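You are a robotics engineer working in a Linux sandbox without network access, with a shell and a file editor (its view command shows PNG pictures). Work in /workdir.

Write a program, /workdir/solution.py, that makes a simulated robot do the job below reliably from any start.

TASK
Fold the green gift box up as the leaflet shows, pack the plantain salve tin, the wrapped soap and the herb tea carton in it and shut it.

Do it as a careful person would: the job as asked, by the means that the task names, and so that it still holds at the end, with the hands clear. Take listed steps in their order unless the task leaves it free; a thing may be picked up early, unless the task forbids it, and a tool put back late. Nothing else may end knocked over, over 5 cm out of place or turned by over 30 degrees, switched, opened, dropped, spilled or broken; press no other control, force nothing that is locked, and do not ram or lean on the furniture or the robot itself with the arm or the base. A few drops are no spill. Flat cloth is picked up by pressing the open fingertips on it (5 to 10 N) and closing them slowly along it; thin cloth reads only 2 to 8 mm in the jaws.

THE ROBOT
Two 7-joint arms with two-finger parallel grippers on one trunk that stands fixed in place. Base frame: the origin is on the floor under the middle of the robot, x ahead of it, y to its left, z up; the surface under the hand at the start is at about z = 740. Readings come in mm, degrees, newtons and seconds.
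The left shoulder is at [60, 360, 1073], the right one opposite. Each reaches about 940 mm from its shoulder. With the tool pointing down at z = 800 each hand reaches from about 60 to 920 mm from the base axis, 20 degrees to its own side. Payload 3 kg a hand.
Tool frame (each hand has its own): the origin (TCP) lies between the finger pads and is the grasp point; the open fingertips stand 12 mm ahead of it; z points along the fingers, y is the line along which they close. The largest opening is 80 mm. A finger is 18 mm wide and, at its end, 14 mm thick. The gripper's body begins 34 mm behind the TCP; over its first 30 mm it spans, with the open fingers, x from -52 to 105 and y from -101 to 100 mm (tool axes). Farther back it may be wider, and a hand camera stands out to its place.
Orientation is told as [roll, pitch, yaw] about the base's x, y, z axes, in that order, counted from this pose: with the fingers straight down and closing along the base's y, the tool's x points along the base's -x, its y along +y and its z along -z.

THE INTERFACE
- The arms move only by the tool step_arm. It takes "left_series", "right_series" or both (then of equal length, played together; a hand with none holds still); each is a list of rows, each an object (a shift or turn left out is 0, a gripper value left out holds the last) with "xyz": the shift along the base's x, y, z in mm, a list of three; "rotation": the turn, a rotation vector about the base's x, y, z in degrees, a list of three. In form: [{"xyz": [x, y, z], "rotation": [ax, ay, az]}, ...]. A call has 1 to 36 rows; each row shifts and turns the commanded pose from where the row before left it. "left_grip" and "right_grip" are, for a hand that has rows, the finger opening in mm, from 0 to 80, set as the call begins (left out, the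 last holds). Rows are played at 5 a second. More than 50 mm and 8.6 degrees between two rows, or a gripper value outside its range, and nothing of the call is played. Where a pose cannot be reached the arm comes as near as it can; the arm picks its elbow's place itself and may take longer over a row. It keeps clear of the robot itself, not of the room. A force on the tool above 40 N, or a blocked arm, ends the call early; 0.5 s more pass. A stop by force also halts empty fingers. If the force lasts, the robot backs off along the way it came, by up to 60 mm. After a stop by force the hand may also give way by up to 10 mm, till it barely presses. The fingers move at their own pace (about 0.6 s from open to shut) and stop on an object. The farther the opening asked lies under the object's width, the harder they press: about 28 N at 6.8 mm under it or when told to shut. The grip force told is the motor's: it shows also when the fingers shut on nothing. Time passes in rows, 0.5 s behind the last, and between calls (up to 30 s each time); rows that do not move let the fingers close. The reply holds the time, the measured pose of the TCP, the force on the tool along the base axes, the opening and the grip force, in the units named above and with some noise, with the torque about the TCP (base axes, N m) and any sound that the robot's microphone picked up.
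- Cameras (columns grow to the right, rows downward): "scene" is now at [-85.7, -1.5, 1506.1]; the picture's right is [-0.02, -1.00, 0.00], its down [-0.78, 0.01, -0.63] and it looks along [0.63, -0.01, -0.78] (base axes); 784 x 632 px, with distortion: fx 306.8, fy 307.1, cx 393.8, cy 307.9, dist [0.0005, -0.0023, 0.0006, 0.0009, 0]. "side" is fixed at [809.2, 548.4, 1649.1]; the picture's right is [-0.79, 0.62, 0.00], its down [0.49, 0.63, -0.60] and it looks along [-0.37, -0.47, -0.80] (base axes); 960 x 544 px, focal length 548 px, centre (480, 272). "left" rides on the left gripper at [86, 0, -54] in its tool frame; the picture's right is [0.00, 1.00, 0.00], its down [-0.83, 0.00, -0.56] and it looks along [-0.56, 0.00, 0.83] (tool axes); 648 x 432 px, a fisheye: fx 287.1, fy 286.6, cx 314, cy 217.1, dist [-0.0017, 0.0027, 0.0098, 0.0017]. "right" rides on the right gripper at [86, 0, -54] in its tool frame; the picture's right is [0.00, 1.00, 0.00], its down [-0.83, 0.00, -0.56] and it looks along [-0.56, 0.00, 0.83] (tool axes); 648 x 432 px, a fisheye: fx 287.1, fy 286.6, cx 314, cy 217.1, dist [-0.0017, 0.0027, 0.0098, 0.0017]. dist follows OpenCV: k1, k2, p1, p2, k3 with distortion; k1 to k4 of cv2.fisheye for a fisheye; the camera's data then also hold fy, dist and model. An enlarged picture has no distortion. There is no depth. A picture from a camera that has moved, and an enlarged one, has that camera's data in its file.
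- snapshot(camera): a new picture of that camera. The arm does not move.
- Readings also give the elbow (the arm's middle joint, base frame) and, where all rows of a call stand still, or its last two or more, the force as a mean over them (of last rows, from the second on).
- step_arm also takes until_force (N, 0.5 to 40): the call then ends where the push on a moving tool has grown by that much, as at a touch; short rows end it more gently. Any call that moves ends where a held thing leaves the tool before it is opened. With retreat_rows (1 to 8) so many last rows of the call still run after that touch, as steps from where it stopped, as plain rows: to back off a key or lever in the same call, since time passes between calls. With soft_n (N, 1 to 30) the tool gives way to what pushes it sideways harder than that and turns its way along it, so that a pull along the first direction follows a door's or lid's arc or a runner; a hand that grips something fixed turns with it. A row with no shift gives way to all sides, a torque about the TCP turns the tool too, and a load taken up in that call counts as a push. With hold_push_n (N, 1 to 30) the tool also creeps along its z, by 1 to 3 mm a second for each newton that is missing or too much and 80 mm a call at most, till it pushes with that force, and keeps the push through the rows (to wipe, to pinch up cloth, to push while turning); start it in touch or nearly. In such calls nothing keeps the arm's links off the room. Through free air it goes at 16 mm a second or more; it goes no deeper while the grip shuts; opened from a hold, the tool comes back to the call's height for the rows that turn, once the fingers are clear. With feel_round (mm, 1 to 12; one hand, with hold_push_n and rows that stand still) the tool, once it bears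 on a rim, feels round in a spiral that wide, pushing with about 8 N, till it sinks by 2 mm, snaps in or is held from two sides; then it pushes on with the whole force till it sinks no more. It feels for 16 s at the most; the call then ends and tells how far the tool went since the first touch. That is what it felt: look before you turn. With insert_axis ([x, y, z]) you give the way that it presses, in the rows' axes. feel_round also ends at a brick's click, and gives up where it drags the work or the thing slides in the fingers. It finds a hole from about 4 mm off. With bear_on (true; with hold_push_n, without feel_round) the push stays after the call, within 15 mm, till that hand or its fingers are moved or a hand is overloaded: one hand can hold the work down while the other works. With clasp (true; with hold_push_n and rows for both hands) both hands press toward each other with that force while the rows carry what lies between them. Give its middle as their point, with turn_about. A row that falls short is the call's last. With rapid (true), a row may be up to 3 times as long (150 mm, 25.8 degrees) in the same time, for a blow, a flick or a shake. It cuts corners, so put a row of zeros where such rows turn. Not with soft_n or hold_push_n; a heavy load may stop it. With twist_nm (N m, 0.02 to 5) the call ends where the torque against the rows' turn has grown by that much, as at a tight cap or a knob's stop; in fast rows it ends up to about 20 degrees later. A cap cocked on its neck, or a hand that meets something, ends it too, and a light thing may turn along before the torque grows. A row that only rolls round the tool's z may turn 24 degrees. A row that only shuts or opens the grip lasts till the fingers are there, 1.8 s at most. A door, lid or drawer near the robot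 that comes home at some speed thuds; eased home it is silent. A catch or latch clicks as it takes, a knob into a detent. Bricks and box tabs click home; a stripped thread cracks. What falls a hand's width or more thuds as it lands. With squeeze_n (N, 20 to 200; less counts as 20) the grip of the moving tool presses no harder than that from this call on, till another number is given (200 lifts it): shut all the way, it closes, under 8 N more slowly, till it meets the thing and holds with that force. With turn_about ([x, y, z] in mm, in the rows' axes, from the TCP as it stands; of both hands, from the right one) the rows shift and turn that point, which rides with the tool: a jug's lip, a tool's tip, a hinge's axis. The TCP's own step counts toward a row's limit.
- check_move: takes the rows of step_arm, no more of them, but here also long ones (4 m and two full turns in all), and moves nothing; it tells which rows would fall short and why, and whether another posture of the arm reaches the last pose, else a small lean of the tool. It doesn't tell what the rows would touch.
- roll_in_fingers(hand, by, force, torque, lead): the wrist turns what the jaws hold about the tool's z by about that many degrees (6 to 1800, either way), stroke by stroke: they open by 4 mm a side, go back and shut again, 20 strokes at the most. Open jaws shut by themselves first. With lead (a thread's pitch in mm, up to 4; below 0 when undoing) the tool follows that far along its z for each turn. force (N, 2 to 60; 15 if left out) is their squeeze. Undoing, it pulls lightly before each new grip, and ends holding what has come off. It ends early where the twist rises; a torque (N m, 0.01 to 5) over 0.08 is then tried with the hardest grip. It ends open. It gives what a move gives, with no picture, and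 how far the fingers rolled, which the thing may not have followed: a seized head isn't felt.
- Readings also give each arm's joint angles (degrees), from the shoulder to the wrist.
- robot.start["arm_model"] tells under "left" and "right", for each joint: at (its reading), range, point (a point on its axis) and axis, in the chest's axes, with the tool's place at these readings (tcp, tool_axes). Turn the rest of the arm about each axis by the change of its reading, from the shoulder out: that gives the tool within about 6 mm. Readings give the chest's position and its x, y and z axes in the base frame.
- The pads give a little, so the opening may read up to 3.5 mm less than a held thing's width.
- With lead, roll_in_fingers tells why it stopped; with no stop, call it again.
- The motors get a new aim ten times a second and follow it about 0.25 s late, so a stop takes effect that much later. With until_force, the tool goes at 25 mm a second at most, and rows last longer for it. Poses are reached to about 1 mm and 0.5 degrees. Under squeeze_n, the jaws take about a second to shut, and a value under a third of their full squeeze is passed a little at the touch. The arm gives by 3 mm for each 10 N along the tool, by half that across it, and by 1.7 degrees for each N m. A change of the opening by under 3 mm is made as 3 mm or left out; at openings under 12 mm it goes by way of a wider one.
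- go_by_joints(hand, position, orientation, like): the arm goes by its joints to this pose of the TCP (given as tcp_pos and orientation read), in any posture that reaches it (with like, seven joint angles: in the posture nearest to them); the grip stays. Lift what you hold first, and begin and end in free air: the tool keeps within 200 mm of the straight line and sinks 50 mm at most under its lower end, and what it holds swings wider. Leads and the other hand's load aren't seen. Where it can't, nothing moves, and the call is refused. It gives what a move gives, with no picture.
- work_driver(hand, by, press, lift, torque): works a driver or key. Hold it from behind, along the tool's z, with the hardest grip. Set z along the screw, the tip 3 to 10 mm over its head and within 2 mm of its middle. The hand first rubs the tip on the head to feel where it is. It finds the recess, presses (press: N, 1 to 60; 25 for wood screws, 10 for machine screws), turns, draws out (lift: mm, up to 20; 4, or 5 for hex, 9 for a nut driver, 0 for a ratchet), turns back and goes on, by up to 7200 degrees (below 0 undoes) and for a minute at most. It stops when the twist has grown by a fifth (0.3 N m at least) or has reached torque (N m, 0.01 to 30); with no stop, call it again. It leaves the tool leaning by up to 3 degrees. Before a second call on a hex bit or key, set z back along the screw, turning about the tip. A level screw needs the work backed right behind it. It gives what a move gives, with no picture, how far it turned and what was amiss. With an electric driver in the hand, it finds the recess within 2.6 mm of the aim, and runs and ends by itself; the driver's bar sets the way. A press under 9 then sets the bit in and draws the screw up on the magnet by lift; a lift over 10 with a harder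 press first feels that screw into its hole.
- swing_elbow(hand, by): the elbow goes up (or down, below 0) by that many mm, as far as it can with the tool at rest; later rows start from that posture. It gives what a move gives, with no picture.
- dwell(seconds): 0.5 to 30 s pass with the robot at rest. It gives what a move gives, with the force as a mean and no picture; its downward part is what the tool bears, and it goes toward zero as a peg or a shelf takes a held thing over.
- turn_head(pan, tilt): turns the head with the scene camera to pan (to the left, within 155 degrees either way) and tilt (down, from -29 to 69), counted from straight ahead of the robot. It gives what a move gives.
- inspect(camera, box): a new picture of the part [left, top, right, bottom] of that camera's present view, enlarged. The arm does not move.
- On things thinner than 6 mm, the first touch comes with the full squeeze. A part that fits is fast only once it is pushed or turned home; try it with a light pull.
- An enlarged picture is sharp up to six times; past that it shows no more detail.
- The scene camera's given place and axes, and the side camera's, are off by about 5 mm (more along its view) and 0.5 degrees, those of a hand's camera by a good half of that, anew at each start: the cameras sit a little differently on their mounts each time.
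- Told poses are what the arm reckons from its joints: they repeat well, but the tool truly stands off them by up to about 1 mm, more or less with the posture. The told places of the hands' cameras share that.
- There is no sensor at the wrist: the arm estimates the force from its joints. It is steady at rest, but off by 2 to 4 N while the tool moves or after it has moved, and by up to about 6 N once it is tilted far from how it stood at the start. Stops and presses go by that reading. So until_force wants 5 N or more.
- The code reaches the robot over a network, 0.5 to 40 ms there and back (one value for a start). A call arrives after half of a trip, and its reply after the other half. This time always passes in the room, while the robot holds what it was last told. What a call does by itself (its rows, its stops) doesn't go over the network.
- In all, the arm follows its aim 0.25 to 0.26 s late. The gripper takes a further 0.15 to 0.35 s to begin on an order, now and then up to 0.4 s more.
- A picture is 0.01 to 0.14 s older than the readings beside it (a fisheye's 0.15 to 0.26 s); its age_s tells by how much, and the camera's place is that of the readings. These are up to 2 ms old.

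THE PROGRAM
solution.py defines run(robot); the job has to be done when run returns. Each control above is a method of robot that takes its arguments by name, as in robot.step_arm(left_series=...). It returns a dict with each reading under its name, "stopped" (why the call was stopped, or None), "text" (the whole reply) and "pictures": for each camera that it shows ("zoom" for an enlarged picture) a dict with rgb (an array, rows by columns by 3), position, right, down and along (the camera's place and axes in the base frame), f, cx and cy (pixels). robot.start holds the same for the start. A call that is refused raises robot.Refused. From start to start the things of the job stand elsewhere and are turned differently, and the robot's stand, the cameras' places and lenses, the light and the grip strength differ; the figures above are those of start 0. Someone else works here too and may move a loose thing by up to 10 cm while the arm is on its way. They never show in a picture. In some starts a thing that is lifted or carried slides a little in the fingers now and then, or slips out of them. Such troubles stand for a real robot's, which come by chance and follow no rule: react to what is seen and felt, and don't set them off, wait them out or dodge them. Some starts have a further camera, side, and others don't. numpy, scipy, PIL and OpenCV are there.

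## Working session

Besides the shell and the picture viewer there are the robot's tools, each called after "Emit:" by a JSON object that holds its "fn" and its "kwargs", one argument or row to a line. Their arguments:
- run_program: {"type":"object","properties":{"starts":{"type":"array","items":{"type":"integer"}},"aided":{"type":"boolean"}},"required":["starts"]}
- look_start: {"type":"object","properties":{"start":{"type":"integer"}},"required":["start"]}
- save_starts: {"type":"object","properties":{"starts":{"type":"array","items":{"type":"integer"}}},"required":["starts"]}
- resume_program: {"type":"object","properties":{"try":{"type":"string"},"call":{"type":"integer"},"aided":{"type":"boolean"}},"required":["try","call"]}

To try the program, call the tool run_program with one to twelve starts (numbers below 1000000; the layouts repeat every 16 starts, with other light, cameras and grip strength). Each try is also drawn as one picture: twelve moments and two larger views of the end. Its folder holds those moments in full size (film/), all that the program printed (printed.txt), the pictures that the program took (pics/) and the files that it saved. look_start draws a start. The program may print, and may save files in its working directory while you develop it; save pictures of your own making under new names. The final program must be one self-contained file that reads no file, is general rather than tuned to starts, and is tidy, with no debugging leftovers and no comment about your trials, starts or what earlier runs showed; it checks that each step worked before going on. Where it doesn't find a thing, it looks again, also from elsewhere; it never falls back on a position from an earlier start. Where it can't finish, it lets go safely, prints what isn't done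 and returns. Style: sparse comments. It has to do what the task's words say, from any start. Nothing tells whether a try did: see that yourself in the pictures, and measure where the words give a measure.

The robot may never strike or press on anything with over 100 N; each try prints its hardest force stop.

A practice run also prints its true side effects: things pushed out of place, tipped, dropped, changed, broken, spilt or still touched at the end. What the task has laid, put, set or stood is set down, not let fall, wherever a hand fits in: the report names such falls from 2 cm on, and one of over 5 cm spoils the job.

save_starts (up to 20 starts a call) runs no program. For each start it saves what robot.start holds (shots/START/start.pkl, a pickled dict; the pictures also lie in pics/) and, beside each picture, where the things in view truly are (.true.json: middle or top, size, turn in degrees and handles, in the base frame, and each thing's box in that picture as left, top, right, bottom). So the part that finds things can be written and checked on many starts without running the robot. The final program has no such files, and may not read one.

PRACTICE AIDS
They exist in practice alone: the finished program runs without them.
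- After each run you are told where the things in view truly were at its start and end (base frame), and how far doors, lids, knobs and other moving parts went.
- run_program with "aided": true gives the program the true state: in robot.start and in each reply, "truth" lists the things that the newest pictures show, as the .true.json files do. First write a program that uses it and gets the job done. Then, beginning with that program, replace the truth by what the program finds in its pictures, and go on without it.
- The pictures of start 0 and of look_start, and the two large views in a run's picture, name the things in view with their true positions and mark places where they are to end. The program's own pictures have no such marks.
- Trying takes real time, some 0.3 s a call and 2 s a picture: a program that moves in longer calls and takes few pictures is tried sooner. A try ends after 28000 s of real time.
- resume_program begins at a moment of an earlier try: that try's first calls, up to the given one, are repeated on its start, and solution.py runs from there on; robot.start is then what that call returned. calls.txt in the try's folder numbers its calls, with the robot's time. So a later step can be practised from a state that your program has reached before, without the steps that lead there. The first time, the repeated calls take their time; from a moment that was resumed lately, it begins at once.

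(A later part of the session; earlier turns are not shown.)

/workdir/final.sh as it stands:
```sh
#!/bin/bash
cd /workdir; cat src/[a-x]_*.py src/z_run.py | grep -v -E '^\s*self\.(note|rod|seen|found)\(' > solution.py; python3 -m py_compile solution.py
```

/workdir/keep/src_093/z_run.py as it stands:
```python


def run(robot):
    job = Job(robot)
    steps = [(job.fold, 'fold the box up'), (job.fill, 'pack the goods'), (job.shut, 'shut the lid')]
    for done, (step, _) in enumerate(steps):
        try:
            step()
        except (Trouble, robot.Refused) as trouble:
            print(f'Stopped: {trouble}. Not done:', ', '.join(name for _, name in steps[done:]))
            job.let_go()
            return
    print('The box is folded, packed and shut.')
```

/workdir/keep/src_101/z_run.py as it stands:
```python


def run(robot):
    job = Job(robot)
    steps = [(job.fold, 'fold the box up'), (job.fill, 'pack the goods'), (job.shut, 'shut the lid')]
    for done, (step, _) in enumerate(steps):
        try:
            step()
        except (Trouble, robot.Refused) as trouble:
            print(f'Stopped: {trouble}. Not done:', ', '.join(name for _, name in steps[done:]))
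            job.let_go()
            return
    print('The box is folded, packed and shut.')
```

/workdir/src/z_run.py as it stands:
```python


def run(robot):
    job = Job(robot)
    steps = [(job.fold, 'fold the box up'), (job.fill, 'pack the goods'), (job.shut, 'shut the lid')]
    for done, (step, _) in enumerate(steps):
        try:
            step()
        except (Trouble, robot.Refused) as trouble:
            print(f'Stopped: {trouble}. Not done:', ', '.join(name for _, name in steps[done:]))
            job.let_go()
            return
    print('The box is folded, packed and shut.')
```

```bash
cd /workdir && cat src/f_pack.py
```

```text
CARRYING = stance(front=10)  # leaning, so that the wrist clears the upright lid
REACH = 828  # from below a shoulder, when picking
AROUND = np.arange(-150, 150, 2.0)
ENDS = {'soap': -1, 'carton': 1, 'tin': 0}


class Packing(Bench):
    """Finds, moves and packs the goods."""

    def overviews(self):
        for xs in ((-560, min(self.right_end, 600)), (-560, -110), (-200, 250), (160, 600)):
            yield self.from_head(self.edge, xs, (-20, 500))
        for s in HAND:
            for depth in (60, 220):
                lookout = self.edge.world((self.middle + 330 * s, depth, 240)), self.edge.axes @ stance()
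                self.arms.go({s: [lookout] * 3}, grip={s: 80})
                view = self.from_hand(s)
                self.rest(s)
                yield view

    def on_table(self, view, name, frame, xs=AROUND, ys=AROUND):
        tin = name == 'tin'
        score, spot, yaw = find_tin(view, frame, xs, ys) if tin else find_good(view, name, self.box, frame, xs, ys)
        self.found(view, name, score, spot, yaw)
        return (spot, yaw) if score > (0.47 if tin else 0.3) else None

    def locate(self, name):
        xs, ys = np.arange(-650, self.right_end + 30, 3.0), np.arange(-15, 520, 3.0)
        for view in self.overviews():
            if found := self.on_table(view, name, self.edge, xs, ys):
                return found
        raise Trouble(f'the {name} is not to be seen')

    def close_up(self, s, name, spot):
        view = self.from_hand(s)
        found = self.on_table(view, name, Box(*spot[:2], self.edge.yaw))
        if not found:
            raise Trouble(f'the {name} is not where it was')
        if name in BORDERS:
            score, *refined = fit_border(view, name, *found)
            self.found(view, name, score, *refined)
            if score > 0.63:
                return refined
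        return found

    def pick(self, name):
        """Lifts a thing with the hand on its side, and tells which that is."""
        spot, yaw = self.locate(name)
        s, width = 1 if self.edge.local(spot)[0] > self.middle else -1, GOODS[name][1]
        to_shoulder = vec(60, -360 * s, TABLE_Z) - spot
        if np.linalg.norm(to_shoulder) > REACH:
            self.draw_near(s, spot, unit(to_shoulder))
            spot, yaw = self.locate(name)

        def over(z):
            turn = self.edge.axes @ rot('z', 0 if name == 'tin' else wrap(yaw - self.edge.yaw - 20 * s, 180) + 20 * s)
            return spot + turn @ (0, 0 if name == 'tin' else -4, z), turn @ CARRYING
        self.arms.go({s: [over(200)]}, grip={s: min(80, width + 28)}, squeeze_n=200)
        for _ in range(4):
            self.arms.go({s: [over(70)] * 3})
            before, (spot, yaw) = spot, self.close_up(s, name, spot)
            if np.linalg.norm(spot - before) < 4:
                break
        self.arms.go({s: [over(60), over(28)]})
        if self.arms.move({s: [over(9)]}, 5, until_force=10):
            self.rest(s)
            self.draw_apart(s, name)
            raise Trouble(f'the fingers do not get down beside the {name}')
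        self.arms.set_grip(s, 0, 7, squeeze_n=20)
        self.check_held(s, name)
        self.arms.go({s: [over(33)]}, 12, carrying=True)
        return s

    def draw_near(self, s, spot, way):
        """A hand that leans far reaches farther than one that picks."""
        axes = self.edge.axes @ stance(180 * s, 0, 40)
        nearer = spot + 250 * way + (0, 0, 170), axes
        self.arms.go({s: [nearer]})
        self.nudge(s, spot + 10 * way, spot + 120 * way, axes)
        self.arms.go({s: [nearer]})
        self.rest(s)

    def draw_apart(self, s, name):
        """Makes room for a finger between a thing and its neighbour."""
        spot = self.locate(name)[0]
        frame = Box(*spot[:2], self.edge.yaw)
        view = self.from_head(frame, (-200, 200), (-200, 200))
        for found in filter(None, (self.on_table(view, other, frame) for other in GOODS if other != name)):
            if np.linalg.norm(spot - found[0]) < 105:
                goal = self.edge.local(spot + 35 * unit(spot - found[0]))
                return self.nudge(s, spot, self.edge.world((goal[0], max(50, goal[1]), 0)), self.edge.axes @ CARRYING)

    def check_held(self, s, name):
        self.note('held ' + name, s)
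        if abs(self.arms.opening(s) - GOODS[name][1]) > 7:
            raise Trouble(f'the {name} is not in the fingers')

    def aside(self, spot, margin):
        """Whether a thing at this spot of the table is clear of the blank's way and of the folding hands."""
        x, y = spot[0] - self.middle, spot[1]
        way = np.linspace(self.edge.local(self.box.world(MIDDLE)), vec(self.middle, JUT, 0) + MIDDLE, 10)
        return (np.linalg.norm((way - spot)[:, :2], axis=1).min() > 275 + margin and abs(x) > 310 + margin
                and 115 + margin < y < (185 if x > 0 else 350) - margin)

    def in_the_way(self):
        spots = {name: self.edge.local(self.locate(name)[0]) for name in GOODS}
        return [name for name in GOODS if not self.aside(spots[name], -12 * (name in self.moved))], spots

    def set_aside(self, name, spots):
        side = np.sign(spots[name][0] - self.middle)
        others = np.array([spots[other] for other in GOODS if other != name])

        def room(*points):
            return min(np.linalg.norm(others - p, axis=1).min() for p in points)

        def effort(p):
            return np.linalg.norm(p - spots[name]) - 3 * min(105, room(*np.linspace(spots[name], p, 12)))
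        free = [p for p in grid(self.middle + side * np.arange(325, 560, 10), np.arange(130, 340, 10), 0).reshape(-1, 3)
                if p[0] < self.right_end - 40 and self.aside(p, 12) and room(p) > 110]
        if not free:
            raise Trouble(f'there is no room to set the {name} aside')
        goal = self.edge.world(min(free, key=effort))
        s, axes = self.pick(name), self.edge.axes @ CARRYING
        self.arms.go({s: [(goal + (0, 0, 33), axes), (goal + (0, 0, 16), axes)]}, 25, carrying=True)
        self.arms.move({s: [(goal + (0, 0, 9.5), axes)]}, 4, until_force=8)
        self.arms.set_grip(s, GOODS[name][1] + 20, squeeze_n=200)
        self.moved.add(name)
        self.rest(s)

    def pack(self, name):
        """The two blocks go to the ends of the box and are pushed out to make room for the tin between them."""
        side = ENDS[name]
        x, width = 37 * side, GOODS[name][1]
        axes = rot('y', -15 * side) @ CARRYING  # tipped, the palm clears the side wall
        s = self.pick(name)
        way = [(250 * s, max(-5, self.here(s)[1]), 33), (250 * s, -5, 33), (190 * s, -5, 36), (135 * s, -5, 82)]
        self.arms.go({s: [self.at(p, CARRYING) for p in way] + [self.at(p, axes) for p in ((x, -5, 82), (x, -3, 35))]},
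                     30, carrying=True)
        self.arms.move({s: [self.at((x, -3, 19 if side else 24), axes)]}, 5, until_force=10)
        self.arms.set_grip(s, width + 7, squeeze_n=200)
        if side:
            self.arms.go({s: [self.at((x, -3, 33), axes)]}, 10)
            self.arms.go({s: [self.at((33 * side, -3, 33), axes)] * 3}, grip={s: 54})
            self.arms.go({s: [self.at((33 * side, -3, 22), axes)]}, 6)
            self.arms.set_grip(s, 32)
            self.arms.go({s: [self.at((47 * side, -3, 22), axes), self.at((41 * side, -3, 23), axes)]}, 4)
        self.arms.go({s: [self.at((x, -3, 50), axes), self.at((x, -5, 90), CARRYING),
                          self.at((250 * s, -30, 120), CARRYING)]})

    def in_box(self, name):
        """Where in the box a thing lies and how far its corners reach along X and Y from there, if it is in it."""
        view = self.from_head(self.box, (-170, 170), (-70, 70), (0, 60))
        score, spot, yaw = find_good(view, name, self.box, self.box, np.arange(-110, 110, 2.0), np.arange(-80, 80, 2.0))
        self.found(view, name, score, spot, yaw, True)
        length, width, _ = GOODS[name]
        turn = rot('z', 0 if name == 'tin' else yaw - self.box.yaw)
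        return (self.box.local(spot), abs(turn) @ (width / 2, length / 2, 0)) if score > 0.35 else None

    def packed(self, name):
        """Whether a thing lies in the box, clear of the lid's flaps and of the others' places."""
        found = self.in_box(name)
        if not found:
            return False
        (x, y, _), (across, along, _) = found
        return abs(x) + across < 80 and y - along > -45 and (name == 'tin' or x * ENDS[name] - across > 26)

    def nudge(self, s, spot, goal, axes):
        """Draws a thing along under the shut fingertips."""
        self.arms.go({s: [(spot + (0, 0, z), axes) for z in (85, 50)]}, grip={s: 0})
        self.arms.move({s: [(spot + (0, 0, 13), axes)]}, 2, until_force=5)
        felt = self.arms.pose(s)[0][2] - spot[2]  # too high by as much as the hand has given way
        height = np.clip(touching(vec(0, 0, 16.5), vec(0, 0, -1), axes)[2], felt - 5, felt - 1.5)
        self.arms.bear_again()
        self.arms.go({s: [(p + (0, 0, height), axes) for p in (spot, goal)]}, 4)
        self.arms.go({s: [(goal + (0, 0, 85), axes)]})

    def nudge_at_box(self, s, spot, goal, axes):
        beside = self.at((250 * s, -30, 120), axes)
        self.arms.go({s: [beside]}, grip={s: 0})
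        self.nudge(s, self.box.world(spot), *self.at(goal, axes))
        self.arms.go({s: [beside]})

    def nudge_inside(self, spot, goal):
        """The other hand holds the box if there is room for it."""
        s = 1 if spot[0] > 0 else -1
        room = min(s * spot[0], s * goal[0]) > 25
        if room:
            self.stand_by(-s, from_side(-s, 80))
            self.hold_side(-s)
        self.nudge_at_box(s, spot + (0, 0, CARD), goal + (0, 0, CARD), stance(front=7))
        if room:
            self.free_side(-s)

    def draw_in(self, name):
        """Draws a block up against the tin if it lies in the way of the lid's wing."""
        found, side, half = self.in_box(name), ENDS[name], GOODS[name][1] / 2
        if found and side * found[0][0] + half > 73:
            self.nudge_inside(found[0], vec((69.5 - half) * side, found[0][1], 0))
            self.rest()
            self.look()

    def stow(self, name):
        """Takes the next step toward a thing's place, from wherever it has got to."""
        found = self.in_box(name)
        if found:
            spot = found[0]
            return self.nudge_inside(spot, spot + np.clip((53 * ENDS[name], 0, 0) - spot, -25, 25))
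        spot = self.box.local(self.locate(name)[0])
        s = 1 if spot[0] > 0 else -1
        if abs(spot[0]) < 225:
            axes = camera_out(s, 4) if abs(spot[0]) > 190 else stance(front=7)  # clear of the lid's wing
            return self.nudge_at_box(s, spot, vec(320 * s, spot[1], 0), axes)
        return self.pack(name)
# notes
Box frame: X long side (right +), Y toward lid, origin base centre, truth yaw -90 = lid away from robot. card ~3 thick, hinge z~741.4
hinges: front/back Y=+-52.4 (57 high); ears X=+-90 (46 long); outer X=+-93.2; top 150.2; inner 157.1 (56 long + tabs)
lid hinge Y=109.5; wings X=+-82; tuck hinge Y=211 (50 long). inside 142x78 at Y+4
tin d53x18, soap 70x44x18 (purple), carton 76x42x19 (yellow). leaflet 420 wide behind the blank
leaflet order: front+back walls, ears, outer walls, roll inner walls (tabs click), wings+tuck, lid
gripper = Franka hand; camera cube at tool x +75..105; black box at x -30..-52, z -45..-88
dev: lib.py + exp.py -> ./mk.sh lib.py exp.py -> solution.py ; mont.py out cols w files
```

```bash
cd /workdir && ./final.sh && diff keep/final_101.py solution.py; awk 'length>120' solution.py | wc -l; grep -n "truth\|open(\|pickle\|self\.note\|self\.seen(" solution.py
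```

```text
457a458,463
> def cover_score(view, shrink=3):
>     """A function that tells how well a box covers the green, and nothing else."""
>     worth = green_mask(view, shrink) - 0.4
>     return lambda box: (worth * silhouette(box, view, shrink)).sum()
> 
> 
460c466
<     worth = 0.4 - green_mask(view, 3)
---
>     cover = cover_score(view)
464c470
<         return (worth * silhouette(guess.with_values(v, loose), view, 3)).sum() + abs(v - start)[3:].sum()
---
>         return abs(v - start)[3:].sum() - cover(guess.with_values(v, loose))
486c492,493
<     """The fit whose edges show best: a panel in front of another one shows only by its cut edge."""
---
>     """The best fit by cover and by edges: a panel in front of another one shows only by its cut edge."""
>     cover = cover_score(view)
488c495
<     return max(fits, key=lambda box: Edges(box, view, 2).score)
---
>     return max(fits, key=lambda box: cover(box) / 3 + Edges(box, view, 2).score)
748d754
<         worth = 0.4 - green_mask(view, 2)
751c757
<         self.box = min(shapes, key=lambda box: (worth * silhouette(box, view, 2)).sum())
---
>         self.box = max(shapes, key=cover_score(view, 2))
0
```

Emit:
{"fn": "run_program", "kwargs": {
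  "starts": [111,112,113,114,115,116,117,118,119,120,121,122]
}}

```text
start 111: the program ran to its end; ended at 989 s after 553 calls; force stops 0; side effects: none; picture: runs/102_start111/film.png
truly, at the start (base frame, mm): green gift box middle [611.0, -10.0, 741.0], turned -89.0 degrees; plantain salve tin middle [721.0, 208.0, 749.0], turned -94.0 degrees; green gift box inside top [615.0, -10.0, 743.0], turned -89.0 degrees; wrapped soap middle [591.0, 286.0, 749.0], turned 25.0 degrees; herb tea carton middle [736.0, -393.0, 749.0], turned -177.0 degrees; green gift box right inner wall middle [615.0, -195.0, 741.0], turned to 0.0 degrees (shut 90.0, open 0.0); green gift box right wall top middle [614.0, -164.0, 741.0], turned to 0.0 degrees (shut 90.0, open 0.0); green gift box right outer wall middle [613.0, -132.0, 741.0], turned to -0.0 degrees (shut 90.0, open 0.0); green gift box right back ear middle [693.0, -122.0, 741.0], turned to 0.0 degrees (shut 90.0, open 0.0); green gift box right front ear middle [534.0, -125.0, 741.0], turned to -0.0 degrees (shut 90.0, open 0.0); green gift box right lid wing middle [774.0, -110.0, 741.0], turned to 0.0 degrees (shut 90.0, open 0.0); green gift box left front ear middle [529.0, 101.0, 741.0], turned to -0.0 degrees (shut 90.0, open 0.0); green gift box left inner wall middle [607.0, 175.0, 741.0], turned to 0.0 degrees (shut 90.0, open 0.0); green gift box left wall top middle [608.0, 143.0, 741.0], turned to 0.0 degrees (shut 90.0, open 0.0); green gift box back wall middle [692.0, -9.0, 741.0], turned to -0.0 degrees (shut 90.0, open 0.0); green gift box front wall middle [530.0, -12.0, 741.0], turned to -0.0 degrees (shut 90.0, open 0.0)
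truly, at the end (base frame, mm): green gift box middle [579.0, -1.0, 742.0], turned -95.0 degrees; plantain salve tin middle [576.0, 0.0, 752.0], turned -98.0 degrees; green gift box inside top [583.0, -1.0, 743.0], turned -95.0 degrees; wrapped soap middle [586.0, 48.0, 752.0], turned -8.0 degrees; herb tea carton middle [577.0, -51.0, 753.0], turned 178.0 degrees; green gift box right wall top middle [571.0, -91.0, 798.0], turned to 94.2 degrees (shut 90.0, open 0.0); green gift box left wall top middle [586.0, 89.0, 798.0], turned to 94.8 degrees (shut 90.0, open 0.0); green gift box right front ear middle [541.0, -88.0, 769.0], turned to 89.4 degrees (shut 90.0, open 0.0); green gift box right outer wall middle [571.0, -94.0, 770.0], turned to 89.5 degrees (shut 90.0, open 0.0); green gift box left front ear middle [556.0, 91.0, 769.0], turned to 89.4 degrees (shut 90.0, open 0.0); green gift box right inner wall middle [572.0, -87.0, 770.0], turned to 85.0 degrees (shut 90.0, open 0.0); green gift box left outer wall middle [587.0, 92.0, 770.0], turned to 89.5 degrees (shut 90.0, open 0.0); green gift box right lid wing middle [573.0, -81.0, 776.0], turned to 96.1 degrees (shut 90.0, open 0.0); green gift box right back ear middle [600.0, -93.0, 768.0], turned to 89.5 degrees (shut 90.0, open 0.0); green gift box left inner wall middle [586.0, 85.0, 770.0], turned to 84.4 degrees (shut 90.0, open 0.0); green gift box left lid wing middle [586.0, 78.0, 776.0], turned to 96.9 degrees (shut 90.0, open 0.0)
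truly, parts that move: green gift box right inner wall turns from 90 (shut) to 0 (open) degrees: 0 at the start, -0.1 to 110.3 on the way, 85 at the end; green gift box right wall top turns from 90 (shut) to 0 (open) degrees: 0 at the start, -0.1 to 95 on the way, 94.2 at the end; green gift box right outer wall turns from 90 (shut) to 0 (open) degrees: -0 at the start, -0.1 to 90.4 on the way, 89.5 at the end; green gift box right back ear turns from 90 (shut) to 0 (open) degrees: 0 at the start, -25.1 to 135.3 on the way, 89.5 at the end; green gift box right front ear turns from 90 (shut) to 0 (open) degrees: -0 at the start, -13.8 to 132.2 on the way, 89.4 at the end; green gift box right lid wing turns from 90 (shut) to 0 (open) degrees: 0 at the start, 0 to 161.3 on the way, 96.1 at the end; green gift box left front ear turns from 90 (shut) to 0 (open) degrees: -0 at the start, -13.8 to 131.9 on the way, 89.4 at the end; green gift box left inner wall turns from 90 (shut) to 0 (open) degrees: 0 at the start, 0 to 103 on the way, 84.4 at the end
The box is folded, packed and shut.

start 112: the program ran to its end; ended at 955 s after 515 calls; force stops 4, the hardest at 40 N; side effects: none; picture: runs/102_start112/film.png
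truly, at the start (base frame, mm): green gift box middle [545.0, -32.0, 741.0], turned -144.0 degrees; plantain salve tin middle [485.0, 407.0, 749.0], turned -113.0 degrees; green gift box inside top [547.0, -35.0, 743.0], turned -144.0 degrees; wrapped soap middle [626.0, 228.0, 749.0], turned -72.0 degrees; herb tea carton middle [502.0, -347.0, 749.0], turned -119.0 degrees; green gift box right lid wing middle [557.0, -223.0, 741.0], turned to 0.0 degrees (shut 90.0, open 0.0); green gift box lid middle [640.0, -162.0, 741.0], turned to -0.0 degrees (shut 90.0, open 0.0); green gift box right back ear middle [501.0, -163.0, 741.0], turned to 0.0 degrees (shut 90.0, open 0.0); green gift box tuck flap middle [685.0, -223.0, 741.0], turned to -0.0 degrees (shut 90.0, open 0.0); green gift box back wall middle [593.0, -98.0, 741.0], turned to -0.0 degrees (shut 90.0, open 0.0); green gift box right outer wall middle [447.0, -104.0, 741.0], turned to -0.0 degrees (shut 90.0, open 0.0); green gift box left lid wing middle [723.0, -101.0, 741.0], turned to 0.0 degrees (shut 90.0, open 0.0); green gift box right wall top middle [421.0, -123.0, 741.0], turned to 0.0 degrees (shut 90.0, open 0.0); green gift box right inner wall middle [396.0, -141.0, 741.0], turned to 0.0 degrees (shut 90.0, open 0.0); green gift box left back ear middle [683.0, -30.0, 741.0], turned to 0.0 degrees (shut 90.0, open 0.0); green gift box left front ear middle [589.0, 99.0, 741.0], turned to -0.0 degrees (shut 90.0, open 0.0)
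truly, at the end (base frame, mm): green gift box middle [449.0, -3.0, 742.0], turned -90.0 degrees; plantain salve tin middle [446.0, -5.0, 752.0], turned -113.0 degrees; green gift box inside top [453.0, -3.0, 743.0], turned -90.0 degrees; wrapped soap middle [450.0, 45.0, 752.0], turned -3.0 degrees; herb tea carton middle [451.0, -55.0, 753.0], turned -177.0 degrees; green gift box right wall top middle [449.0, -93.0, 798.0], turned to 94.9 degrees (shut 90.0, open 0.0); green gift box left wall top middle [449.0, 87.0, 798.0], turned to 94.9 degrees (shut 90.0, open 0.0); green gift box right outer wall middle [449.0, -97.0, 770.0], turned to 89.5 degrees (shut 90.0, open 0.0); green gift box right back ear middle [478.0, -93.0, 768.0], turned to 89.5 degrees (shut 90.0, open 0.0); green gift box left outer wall middle [449.0, 90.0, 770.0], turned to 89.6 degrees (shut 90.0, open 0.0); green gift box right inner wall middle [449.0, -89.0, 770.0], turned to 84.4 degrees (shut 90.0, open 0.0); green gift box right front ear middle [419.0, -93.0, 769.0], turned to 89.4 degrees (shut 90.0, open 0.0); green gift box right lid wing middle [450.0, -84.0, 776.0], turned to 94.1 degrees (shut 90.0, open 0.0); green gift box left back ear middle [478.0, 87.0, 768.0], turned to 89.5 degrees (shut 90.0, open 0.0); green gift box left inner wall middle [449.0, 84.0, 770.0], turned to 85.3 degrees (shut 90.0, open 0.0); green gift box left front ear middle [419.0, 87.0, 769.0], turned to 89.4 degrees (shut 90.0, open 0.0)
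truly, parts that move: green gift box right lid wing turns from 90 (shut) to 0 (open) degrees: 0 at the start, 0 to 157.9 on the way, 94.1 at the end; green gift box lid turns from 90 (shut) to 0 (open) degrees: -0 at the start, -0 to 91.3 on the way, 91.3 at the end; green gift box right back ear turns from 90 (shut) to 0 (open) degrees: 0 at the start, -27.8 to 139.5 on the way, 89.5 at the end; green gift box tuck flap turns from 90 (shut) to 0 (open) degrees: -0 at the start, -0 to 111.7 on the way, 88.3 at the end; green gift box back wall turns from 90 (shut) to 0 (open) degrees: -0 at the start, -0 to 148 on the way, 91.3 at the end; green gift box right outer wall turns from 90 (shut) to 0 (open) degrees: -0 at the start, -0 to 90.4 on the way, 89.5 at the end; green gift box left lid wing turns from 90 (shut) to 0 (open) degrees: 0 at the start, 0 to 161.6 on the way, 96.4 at the end; green gift box right wall top turns from 90 (shut) to 0 (open) degrees: 0 at the start, -0.1 to 95.3 on the way, 94.9 at the end
The box is folded, packed and shut.

start 113: the program ran to its end; ended at 1008 s after 549 calls; force stops 1, the hardest at 40 N; side effects: none; picture: runs/102_start113/film.png
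truly, at the start (base frame, mm): green gift box middle [547.0, 6.0, 741.0], turned -105.0 degrees; plantain salve tin middle [741.0, 162.0, 749.0], turned -49.0 degrees; green gift box inside top [551.0, 4.0, 743.0], turned -105.0 degrees; wrapped soap middle [513.0, 235.0, 749.0], turned -78.0 degrees; herb tea carton middle [658.0, -290.0, 749.0], turned 67.0 degrees; green gift box right inner wall middle [498.0, -173.0, 741.0], turned to 0.0 degrees (shut 90.0, open 0.0); green gift box right wall top middle [506.0, -143.0, 741.0], turned to 0.0 degrees (shut 90.0, open 0.0); green gift box right outer wall middle [514.0, -112.0, 741.0], turned to -0.0 degrees (shut 90.0, open 0.0); green gift box right back ear middle [594.0, -124.0, 741.0], turned to 0.0 degrees (shut 90.0, open 0.0); green gift box left inner wall middle [596.0, 184.0, 741.0], turned to 0.0 degrees (shut 90.0, open 0.0); green gift box right front ear middle [440.0, -82.0, 741.0], turned to -0.0 degrees (shut 90.0, open 0.0); green gift box right lid wing middle [675.0, -136.0, 741.0], turned to 0.0 degrees (shut 90.0, open 0.0); green gift box left wall top middle [587.0, 154.0, 741.0], turned to 0.0 degrees (shut 90.0, open 0.0); green gift box left outer wall middle [579.0, 123.0, 741.0], turned to -0.0 degrees (shut 90.0, open 0.0); green gift box left front ear middle [500.0, 135.0, 741.0], turned to -0.0 degrees (shut 90.0, open 0.0); green gift box back wall middle [625.0, -16.0, 741.0], turned to -0.0 degrees (shut 90.0, open 0.0)
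truly, at the end (base frame, mm): green gift box middle [445.0, -7.0, 741.0], turned -96.0 degrees; plantain salve tin middle [442.0, -7.0, 752.0], turned -51.0 degrees; green gift box inside top [449.0, -7.0, 743.0], turned -96.0 degrees; wrapped soap middle [451.0, 41.0, 752.0], turned -8.0 degrees; herb tea carton middle [441.0, -59.0, 752.0], turned -4.0 degrees; green gift box right wall top middle [436.0, -97.0, 798.0], turned to 94.8 degrees (shut 90.0, open 0.0); green gift box left wall top middle [453.0, 83.0, 798.0], turned to 94.9 degrees (shut 90.0, open 0.0); green gift box right back ear middle [465.0, -99.0, 768.0], turned to 89.5 degrees (shut 90.0, open 0.0); green gift box right outer wall middle [436.0, -100.0, 770.0], turned to 89.6 degrees (shut 90.0, open 0.0); green gift box right inner wall middle [436.0, -93.0, 770.0], turned to 85.1 degrees (shut 90.0, open 0.0); green gift box right lid wing middle [438.0, -86.0, 776.0], turned to 96.8 degrees (shut 90.0, open 0.0); green gift box left outer wall middle [454.0, 86.0, 770.0], turned to 89.6 degrees (shut 90.0, open 0.0); green gift box right front ear middle [406.0, -94.0, 769.0], turned to 89.4 degrees (shut 90.0, open 0.0); green gift box left front ear middle [424.0, 86.0, 769.0], turned to 89.5 degrees (shut 90.0, open 0.0); green gift box left back ear middle [482.0, 80.0, 768.0], turned to 89.5 degrees (shut 90.0, open 0.0); green gift box left inner wall middle [453.0, 80.0, 770.0], turned to 85.3 degrees (shut 90.0, open 0.0)
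truly, parts that move: green gift box right inner wall turns from 90 (shut) to 0 (open) degrees: 0 at the start, -0.1 to 111.7 on the way, 85.1 at the end; green gift box right wall top turns from 90 (shut) to 0 (open) degrees: 0 at the start, -0.2 to 95 on the way, 94.8 at the end; green gift box right outer wall turns from 90 (shut) to 0 (open) degrees: -0 at the start, -0 to 90.5 on the way, 89.6 at the end; green gift box right back ear turns from 90 (shut) to 0 (open) degrees: 0 at the start, -27.6 to 133.1 on the way, 89.5 at the end; green gift box left inner wall turns from 90 (shut) to 0 (open) degrees: 0 at the start, 0 to 107.3 on the way, 85.3 at the end; green gift box right front ear turns from 90 (shut) to 0 (open) degrees: -0 at the start, -13.2 to 132.6 on the way, 89.4 at the end; green gift box right lid wing turns from 90 (shut) to 0 (open) degrees: 0 at the start, 0 to 162.5 on the way, 96.8 at the end; green gift box left wall top turns from 90 (shut) to 0 (open) degrees: 0 at the start, -0.1 to 99.3 on the way, 94.9 at the end
The box is folded, packed and shut.

start 114: the program ran to its end; ended at 1027 s after 568 calls; force stops 1, the hardest at 40 N; side effects: none; picture: runs/102_start114/film.png
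truly, at the start (base frame, mm): green gift box middle [501.0, 62.0, 741.0], turned -70.0 degrees; plantain salve tin middle [428.0, 348.0, 749.0], turned 88.0 degrees; green gift box inside top [505.0, 63.0, 743.0], turned -70.0 degrees; wrapped soap middle [782.0, 353.0, 749.0], turned -129.0 degrees; herb tea carton middle [710.0, -170.0, 749.0], turned 58.0 degrees; green gift box right inner wall middle [564.0, -112.0, 741.0], turned to 0.0 degrees (shut 90.0, open 0.0); green gift box right wall top middle [553.0, -82.0, 741.0], turned to 0.0 degrees (shut 90.0, open 0.0); green gift box right outer wall middle [543.0, -53.0, 741.0], turned to -0.0 degrees (shut 90.0, open 0.0); green gift box right back ear middle [614.0, -17.0, 741.0], turned to 0.0 degrees (shut 90.0, open 0.0); green gift box right front ear middle [465.0, -71.0, 741.0], turned to -0.0 degrees (shut 90.0, open 0.0); green gift box right lid wing middle [687.0, 21.0, 741.0], turned to 0.0 degrees (shut 90.0, open 0.0); green gift box back wall middle [577.0, 90.0, 741.0], turned to -0.0 degrees (shut 90.0, open 0.0); green gift box front wall middle [425.0, 34.0, 741.0], turned to -0.0 degrees (shut 90.0, open 0.0); green gift box left inner wall middle [437.0, 236.0, 741.0], turned to 0.0 degrees (shut 90.0, open 0.0); green gift box lid middle [652.0, 117.0, 741.0], turned to -0.0 degrees (shut 90.0, open 0.0); green gift box left wall top middle [448.0, 207.0, 741.0], turned to 0.0 degrees (shut 90.0, open 0.0)
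truly, at the end (base frame, mm): green gift box middle [445.0, 53.0, 741.0], turned -88.0 degrees; plantain salve tin middle [443.0, 53.0, 752.0], turned 87.0 degrees; green gift box inside top [449.0, 53.0, 743.0], turned -88.0 degrees; wrapped soap middle [445.0, 102.0, 752.0], turned 179.0 degrees; herb tea carton middle [449.0, 3.0, 752.0], turned 4.0 degrees; green gift box left wall top middle [442.0, 143.0, 798.0], turned to 93.9 degrees (shut 90.0, open 0.0); green gift box left outer wall middle [442.0, 146.0, 770.0], turned to 89.5 degrees (shut 90.0, open 0.0); green gift box left back ear middle [471.0, 144.0, 768.0], turned to 89.5 degrees (shut 90.0, open 0.0); green gift box left inner wall middle [443.0, 139.0, 770.0], turned to 85.4 degrees (shut 90.0, open 0.0); green gift box left lid wing middle [443.0, 133.0, 776.0], turned to 95.7 degrees (shut 90.0, open 0.0); green gift box left front ear middle [412.0, 142.0, 769.0], turned to 89.4 degrees (shut 90.0, open 0.0); green gift box lid middle [445.0, 53.0, 796.0], turned to 91.3 degrees (shut 90.0, open 0.0); green gift box back wall middle [497.0, 54.0, 770.0], turned to 91.3 degrees (shut 90.0, open 0.0); green gift box right wall top middle [448.0, -37.0, 798.0], turned to 94.1 degrees (shut 90.0, open 0.0); green gift box tuck flap middle [395.0, 51.0, 769.0], turned to 88.3 degrees (shut 90.0, open 0.0); green gift box front wall middle [392.0, 51.0, 770.0], turned to 89.1 degrees (shut 90.0, open 0.0)
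truly, parts that move: green gift box right inner wall turns from 90 (shut) to 0 (open) degrees: 0 at the start, 0 to 110.8 on the way, 85.1 at the end; green gift box right wall top turns from 90 (shut) to 0 (open) degrees: 0 at the start, -0.1 to 96.8 on the way, 94.1 at the end; green gift box right outer wall turns from 90 (shut) to 0 (open) degrees: -0 at the start, -0.1 to 90.4 on the way, 89.6 at the end; green gift box right back ear turns from 90 (shut) to 0 (open) degrees: 0 at the start, -27.8 to 140.3 on the way, 89.5 at the end; green gift box right front ear turns from 90 (shut) to 0 (open) degrees: -0 at the start, -16.7 to 132.2 on the way, 89.5 at the end; green gift box right lid wing turns from 90 (shut) to 0 (open) degrees: 0 at the start, 0 to 158 on the way, 94 at the end; green gift box back wall turns from 90 (shut) to 0 (open) degrees: -0 at the start, -0 to 148.1 on the way, 91.3 at the end; green gift box front wall turns from 90 (shut) to 0 (open) degrees: -0 at the start, -0 to 142.3 on the way, 89.1 at the end
The box is folded, packed and shut.

start 115: the program ran to its end; ended at 1043 s after 593 calls; force stops 0; side effects: none; picture: runs/102_start115/film.png
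truly, at the start (base frame, mm): green gift box middle [644.0, 37.0, 741.0], turned 161.0 degrees; plantain salve tin middle [717.0, 247.0, 749.0], turned -151.0 degrees; green gift box inside top [643.0, 34.0, 743.0], turned 161.0 degrees; wrapped soap middle [510.0, 221.0, 749.0], turned 127.0 degrees; herb tea carton middle [749.0, -297.0, 749.0], turned 168.0 degrees; green gift box left lid wing middle [688.0, -148.0, 741.0], turned to 0.0 degrees (shut 90.0, open 0.0); green gift box tuck flap middle [567.0, -186.0, 741.0], turned to -0.0 degrees (shut 90.0, open 0.0); green gift box lid middle [592.0, -114.0, 741.0], turned to -0.0 degrees (shut 90.0, open 0.0); green gift box left back ear middle [725.0, -75.0, 741.0], turned to 0.0 degrees (shut 90.0, open 0.0); green gift box back wall middle [618.0, -39.0, 741.0], turned to -0.0 degrees (shut 90.0, open 0.0); green gift box right lid wing middle [494.0, -81.0, 741.0], turned to 0.0 degrees (shut 90.0, open 0.0); green gift box right front ear middle [564.0, 150.0, 741.0], turned to -0.0 degrees (shut 90.0, open 0.0); green gift box left outer wall middle [760.0, -3.0, 741.0], turned to -0.0 degrees (shut 90.0, open 0.0); green gift box left wall top middle [790.0, -13.0, 741.0], turned to 0.0 degrees (shut 90.0, open 0.0); green gift box left inner wall middle [819.0, -24.0, 741.0], turned to 0.0 degrees (shut 90.0, open 0.0); green gift box right back ear middle [512.0, -1.0, 741.0], turned to 0.0 degrees (shut 90.0, open 0.0)
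truly, at the end (base frame, mm): green gift box middle [517.0, -2.0, 742.0], turned -91.0 degrees; plantain salve tin middle [513.0, -1.0, 752.0], turned -154.0 degrees; green gift box inside top [521.0, -2.0, 743.0], turned -91.0 degrees; wrapped soap middle [518.0, 47.0, 752.0], turned 176.0 degrees; herb tea carton middle [517.0, -51.0, 753.0], turned -179.0 degrees; green gift box right wall top middle [515.0, -92.0, 798.0], turned to 93.8 degrees (shut 90.0, open 0.0); green gift box left wall top middle [519.0, 88.0, 798.0], turned to 94.9 degrees (shut 90.0, open 0.0); green gift box right outer wall middle [515.0, -95.0, 770.0], turned to 89.5 degrees (shut 90.0, open 0.0); green gift box right front ear middle [485.0, -91.0, 769.0], turned to 89.4 degrees (shut 90.0, open 0.0); green gift box left outer wall middle [519.0, 92.0, 770.0], turned to 89.5 degrees (shut 90.0, open 0.0); green gift box left front ear middle [489.0, 89.0, 769.0], turned to 89.4 degrees (shut 90.0, open 0.0); green gift box right inner wall middle [515.0, -88.0, 770.0], turned to 85.4 degrees (shut 90.0, open 0.0); green gift box right back ear middle [544.0, -93.0, 768.0], turned to 89.5 degrees (shut 90.0, open 0.0); green gift box right lid wing middle [516.0, -82.0, 776.0], turned to 95.3 degrees (shut 90.0, open 0.0); green gift box left inner wall middle [519.0, 85.0, 770.0], turned to 84.8 degrees (shut 90.0, open 0.0); green gift box left back ear middle [548.0, 88.0, 768.0], turned to 89.5 degrees (shut 90.0, open 0.0)
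truly, parts that move: green gift box left lid wing turns from 90 (shut) to 0 (open) degrees: 0 at the start, 0 to 163.2 on the way, 97.3 at the end; green gift box tuck flap turns from 90 (shut) to 0 (open) degrees: -0 at the start, -0 to 112.3 on the way, 88.3 at the end; green gift box lid turns from 90 (shut) to 0 (open) degrees: -0 at the start, -0.1 to 91.3 on the way, 91.3 at the end; green gift box left back ear turns from 90 (shut) to 0 (open) degrees: 0 at the start, -27.7 to 131.7 on the way, 89.5 at the end; green gift box back wall turns from 90 (shut) to 0 (open) degrees: -0 at the start, -0 to 147.7 on the way, 91.3 at the end; green gift box right lid wing turns from 90 (shut) to 0 (open) degrees: 0 at the start, 0 to 160.1 on the way, 95.3 at the end; green gift box right front ear turns from 90 (shut) to 0 (open) degrees: -0 at the start, -12.7 to 136.2 on the way, 89.4 at the end; green gift box left outer wall turns from 90 (shut) to 0 (open) degrees: -0 at the start, -0.5 to 90.4 on the way, 89.5 at the end
The box is folded, packed and shut.

start 116: the program ran to its end; ended at 1144 s after 653 calls; force stops 4, the hardest at 40 N; side effects: none; picture: runs/102_start116/film.png
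truly, at the start (base frame, mm): green gift box middle [523.0, -91.0, 741.0], turned 156.0 degrees; plantain salve tin middle [463.0, 211.0, 749.0], turned -179.0 degrees; green gift box inside top [522.0, -94.0, 743.0], turned 156.0 degrees; wrapped soap middle [519.0, 110.0, 749.0], turned 121.0 degrees; herb tea carton middle [640.0, -494.0, 749.0], turned -4.0 degrees; green gift box left lid wing middle [553.0, -279.0, 741.0], turned to 0.0 degrees (shut 90.0, open 0.0); green gift box tuck flap middle [429.0, -307.0, 741.0], turned to -0.0 degrees (shut 90.0, open 0.0); green gift box lid middle [459.0, -238.0, 741.0], turned to -0.0 degrees (shut 90.0, open 0.0); green gift box right front ear middle [452.0, 28.0, 741.0], turned to -0.0 degrees (shut 90.0, open 0.0); green gift box left back ear middle [595.0, -209.0, 741.0], turned to 0.0 degrees (shut 90.0, open 0.0); green gift box front wall middle [556.0, -17.0, 741.0], turned to 0.0 degrees (shut 90.0, open 0.0); green gift box back wall middle [491.0, -165.0, 741.0], turned to -0.0 degrees (shut 90.0, open 0.0); green gift box right lid wing middle [365.0, -197.0, 741.0], turned to 0.0 degrees (shut 90.0, open 0.0); green gift box right outer wall middle [412.0, -42.0, 741.0], turned to -0.0 degrees (shut 90.0, open 0.0); green gift box left outer wall middle [635.0, -140.0, 741.0], turned to -0.0 degrees (shut 90.0, open 0.0); green gift box right wall top middle [383.0, -29.0, 741.0], turned to -0.0 degrees (shut 90.0, open 0.0)
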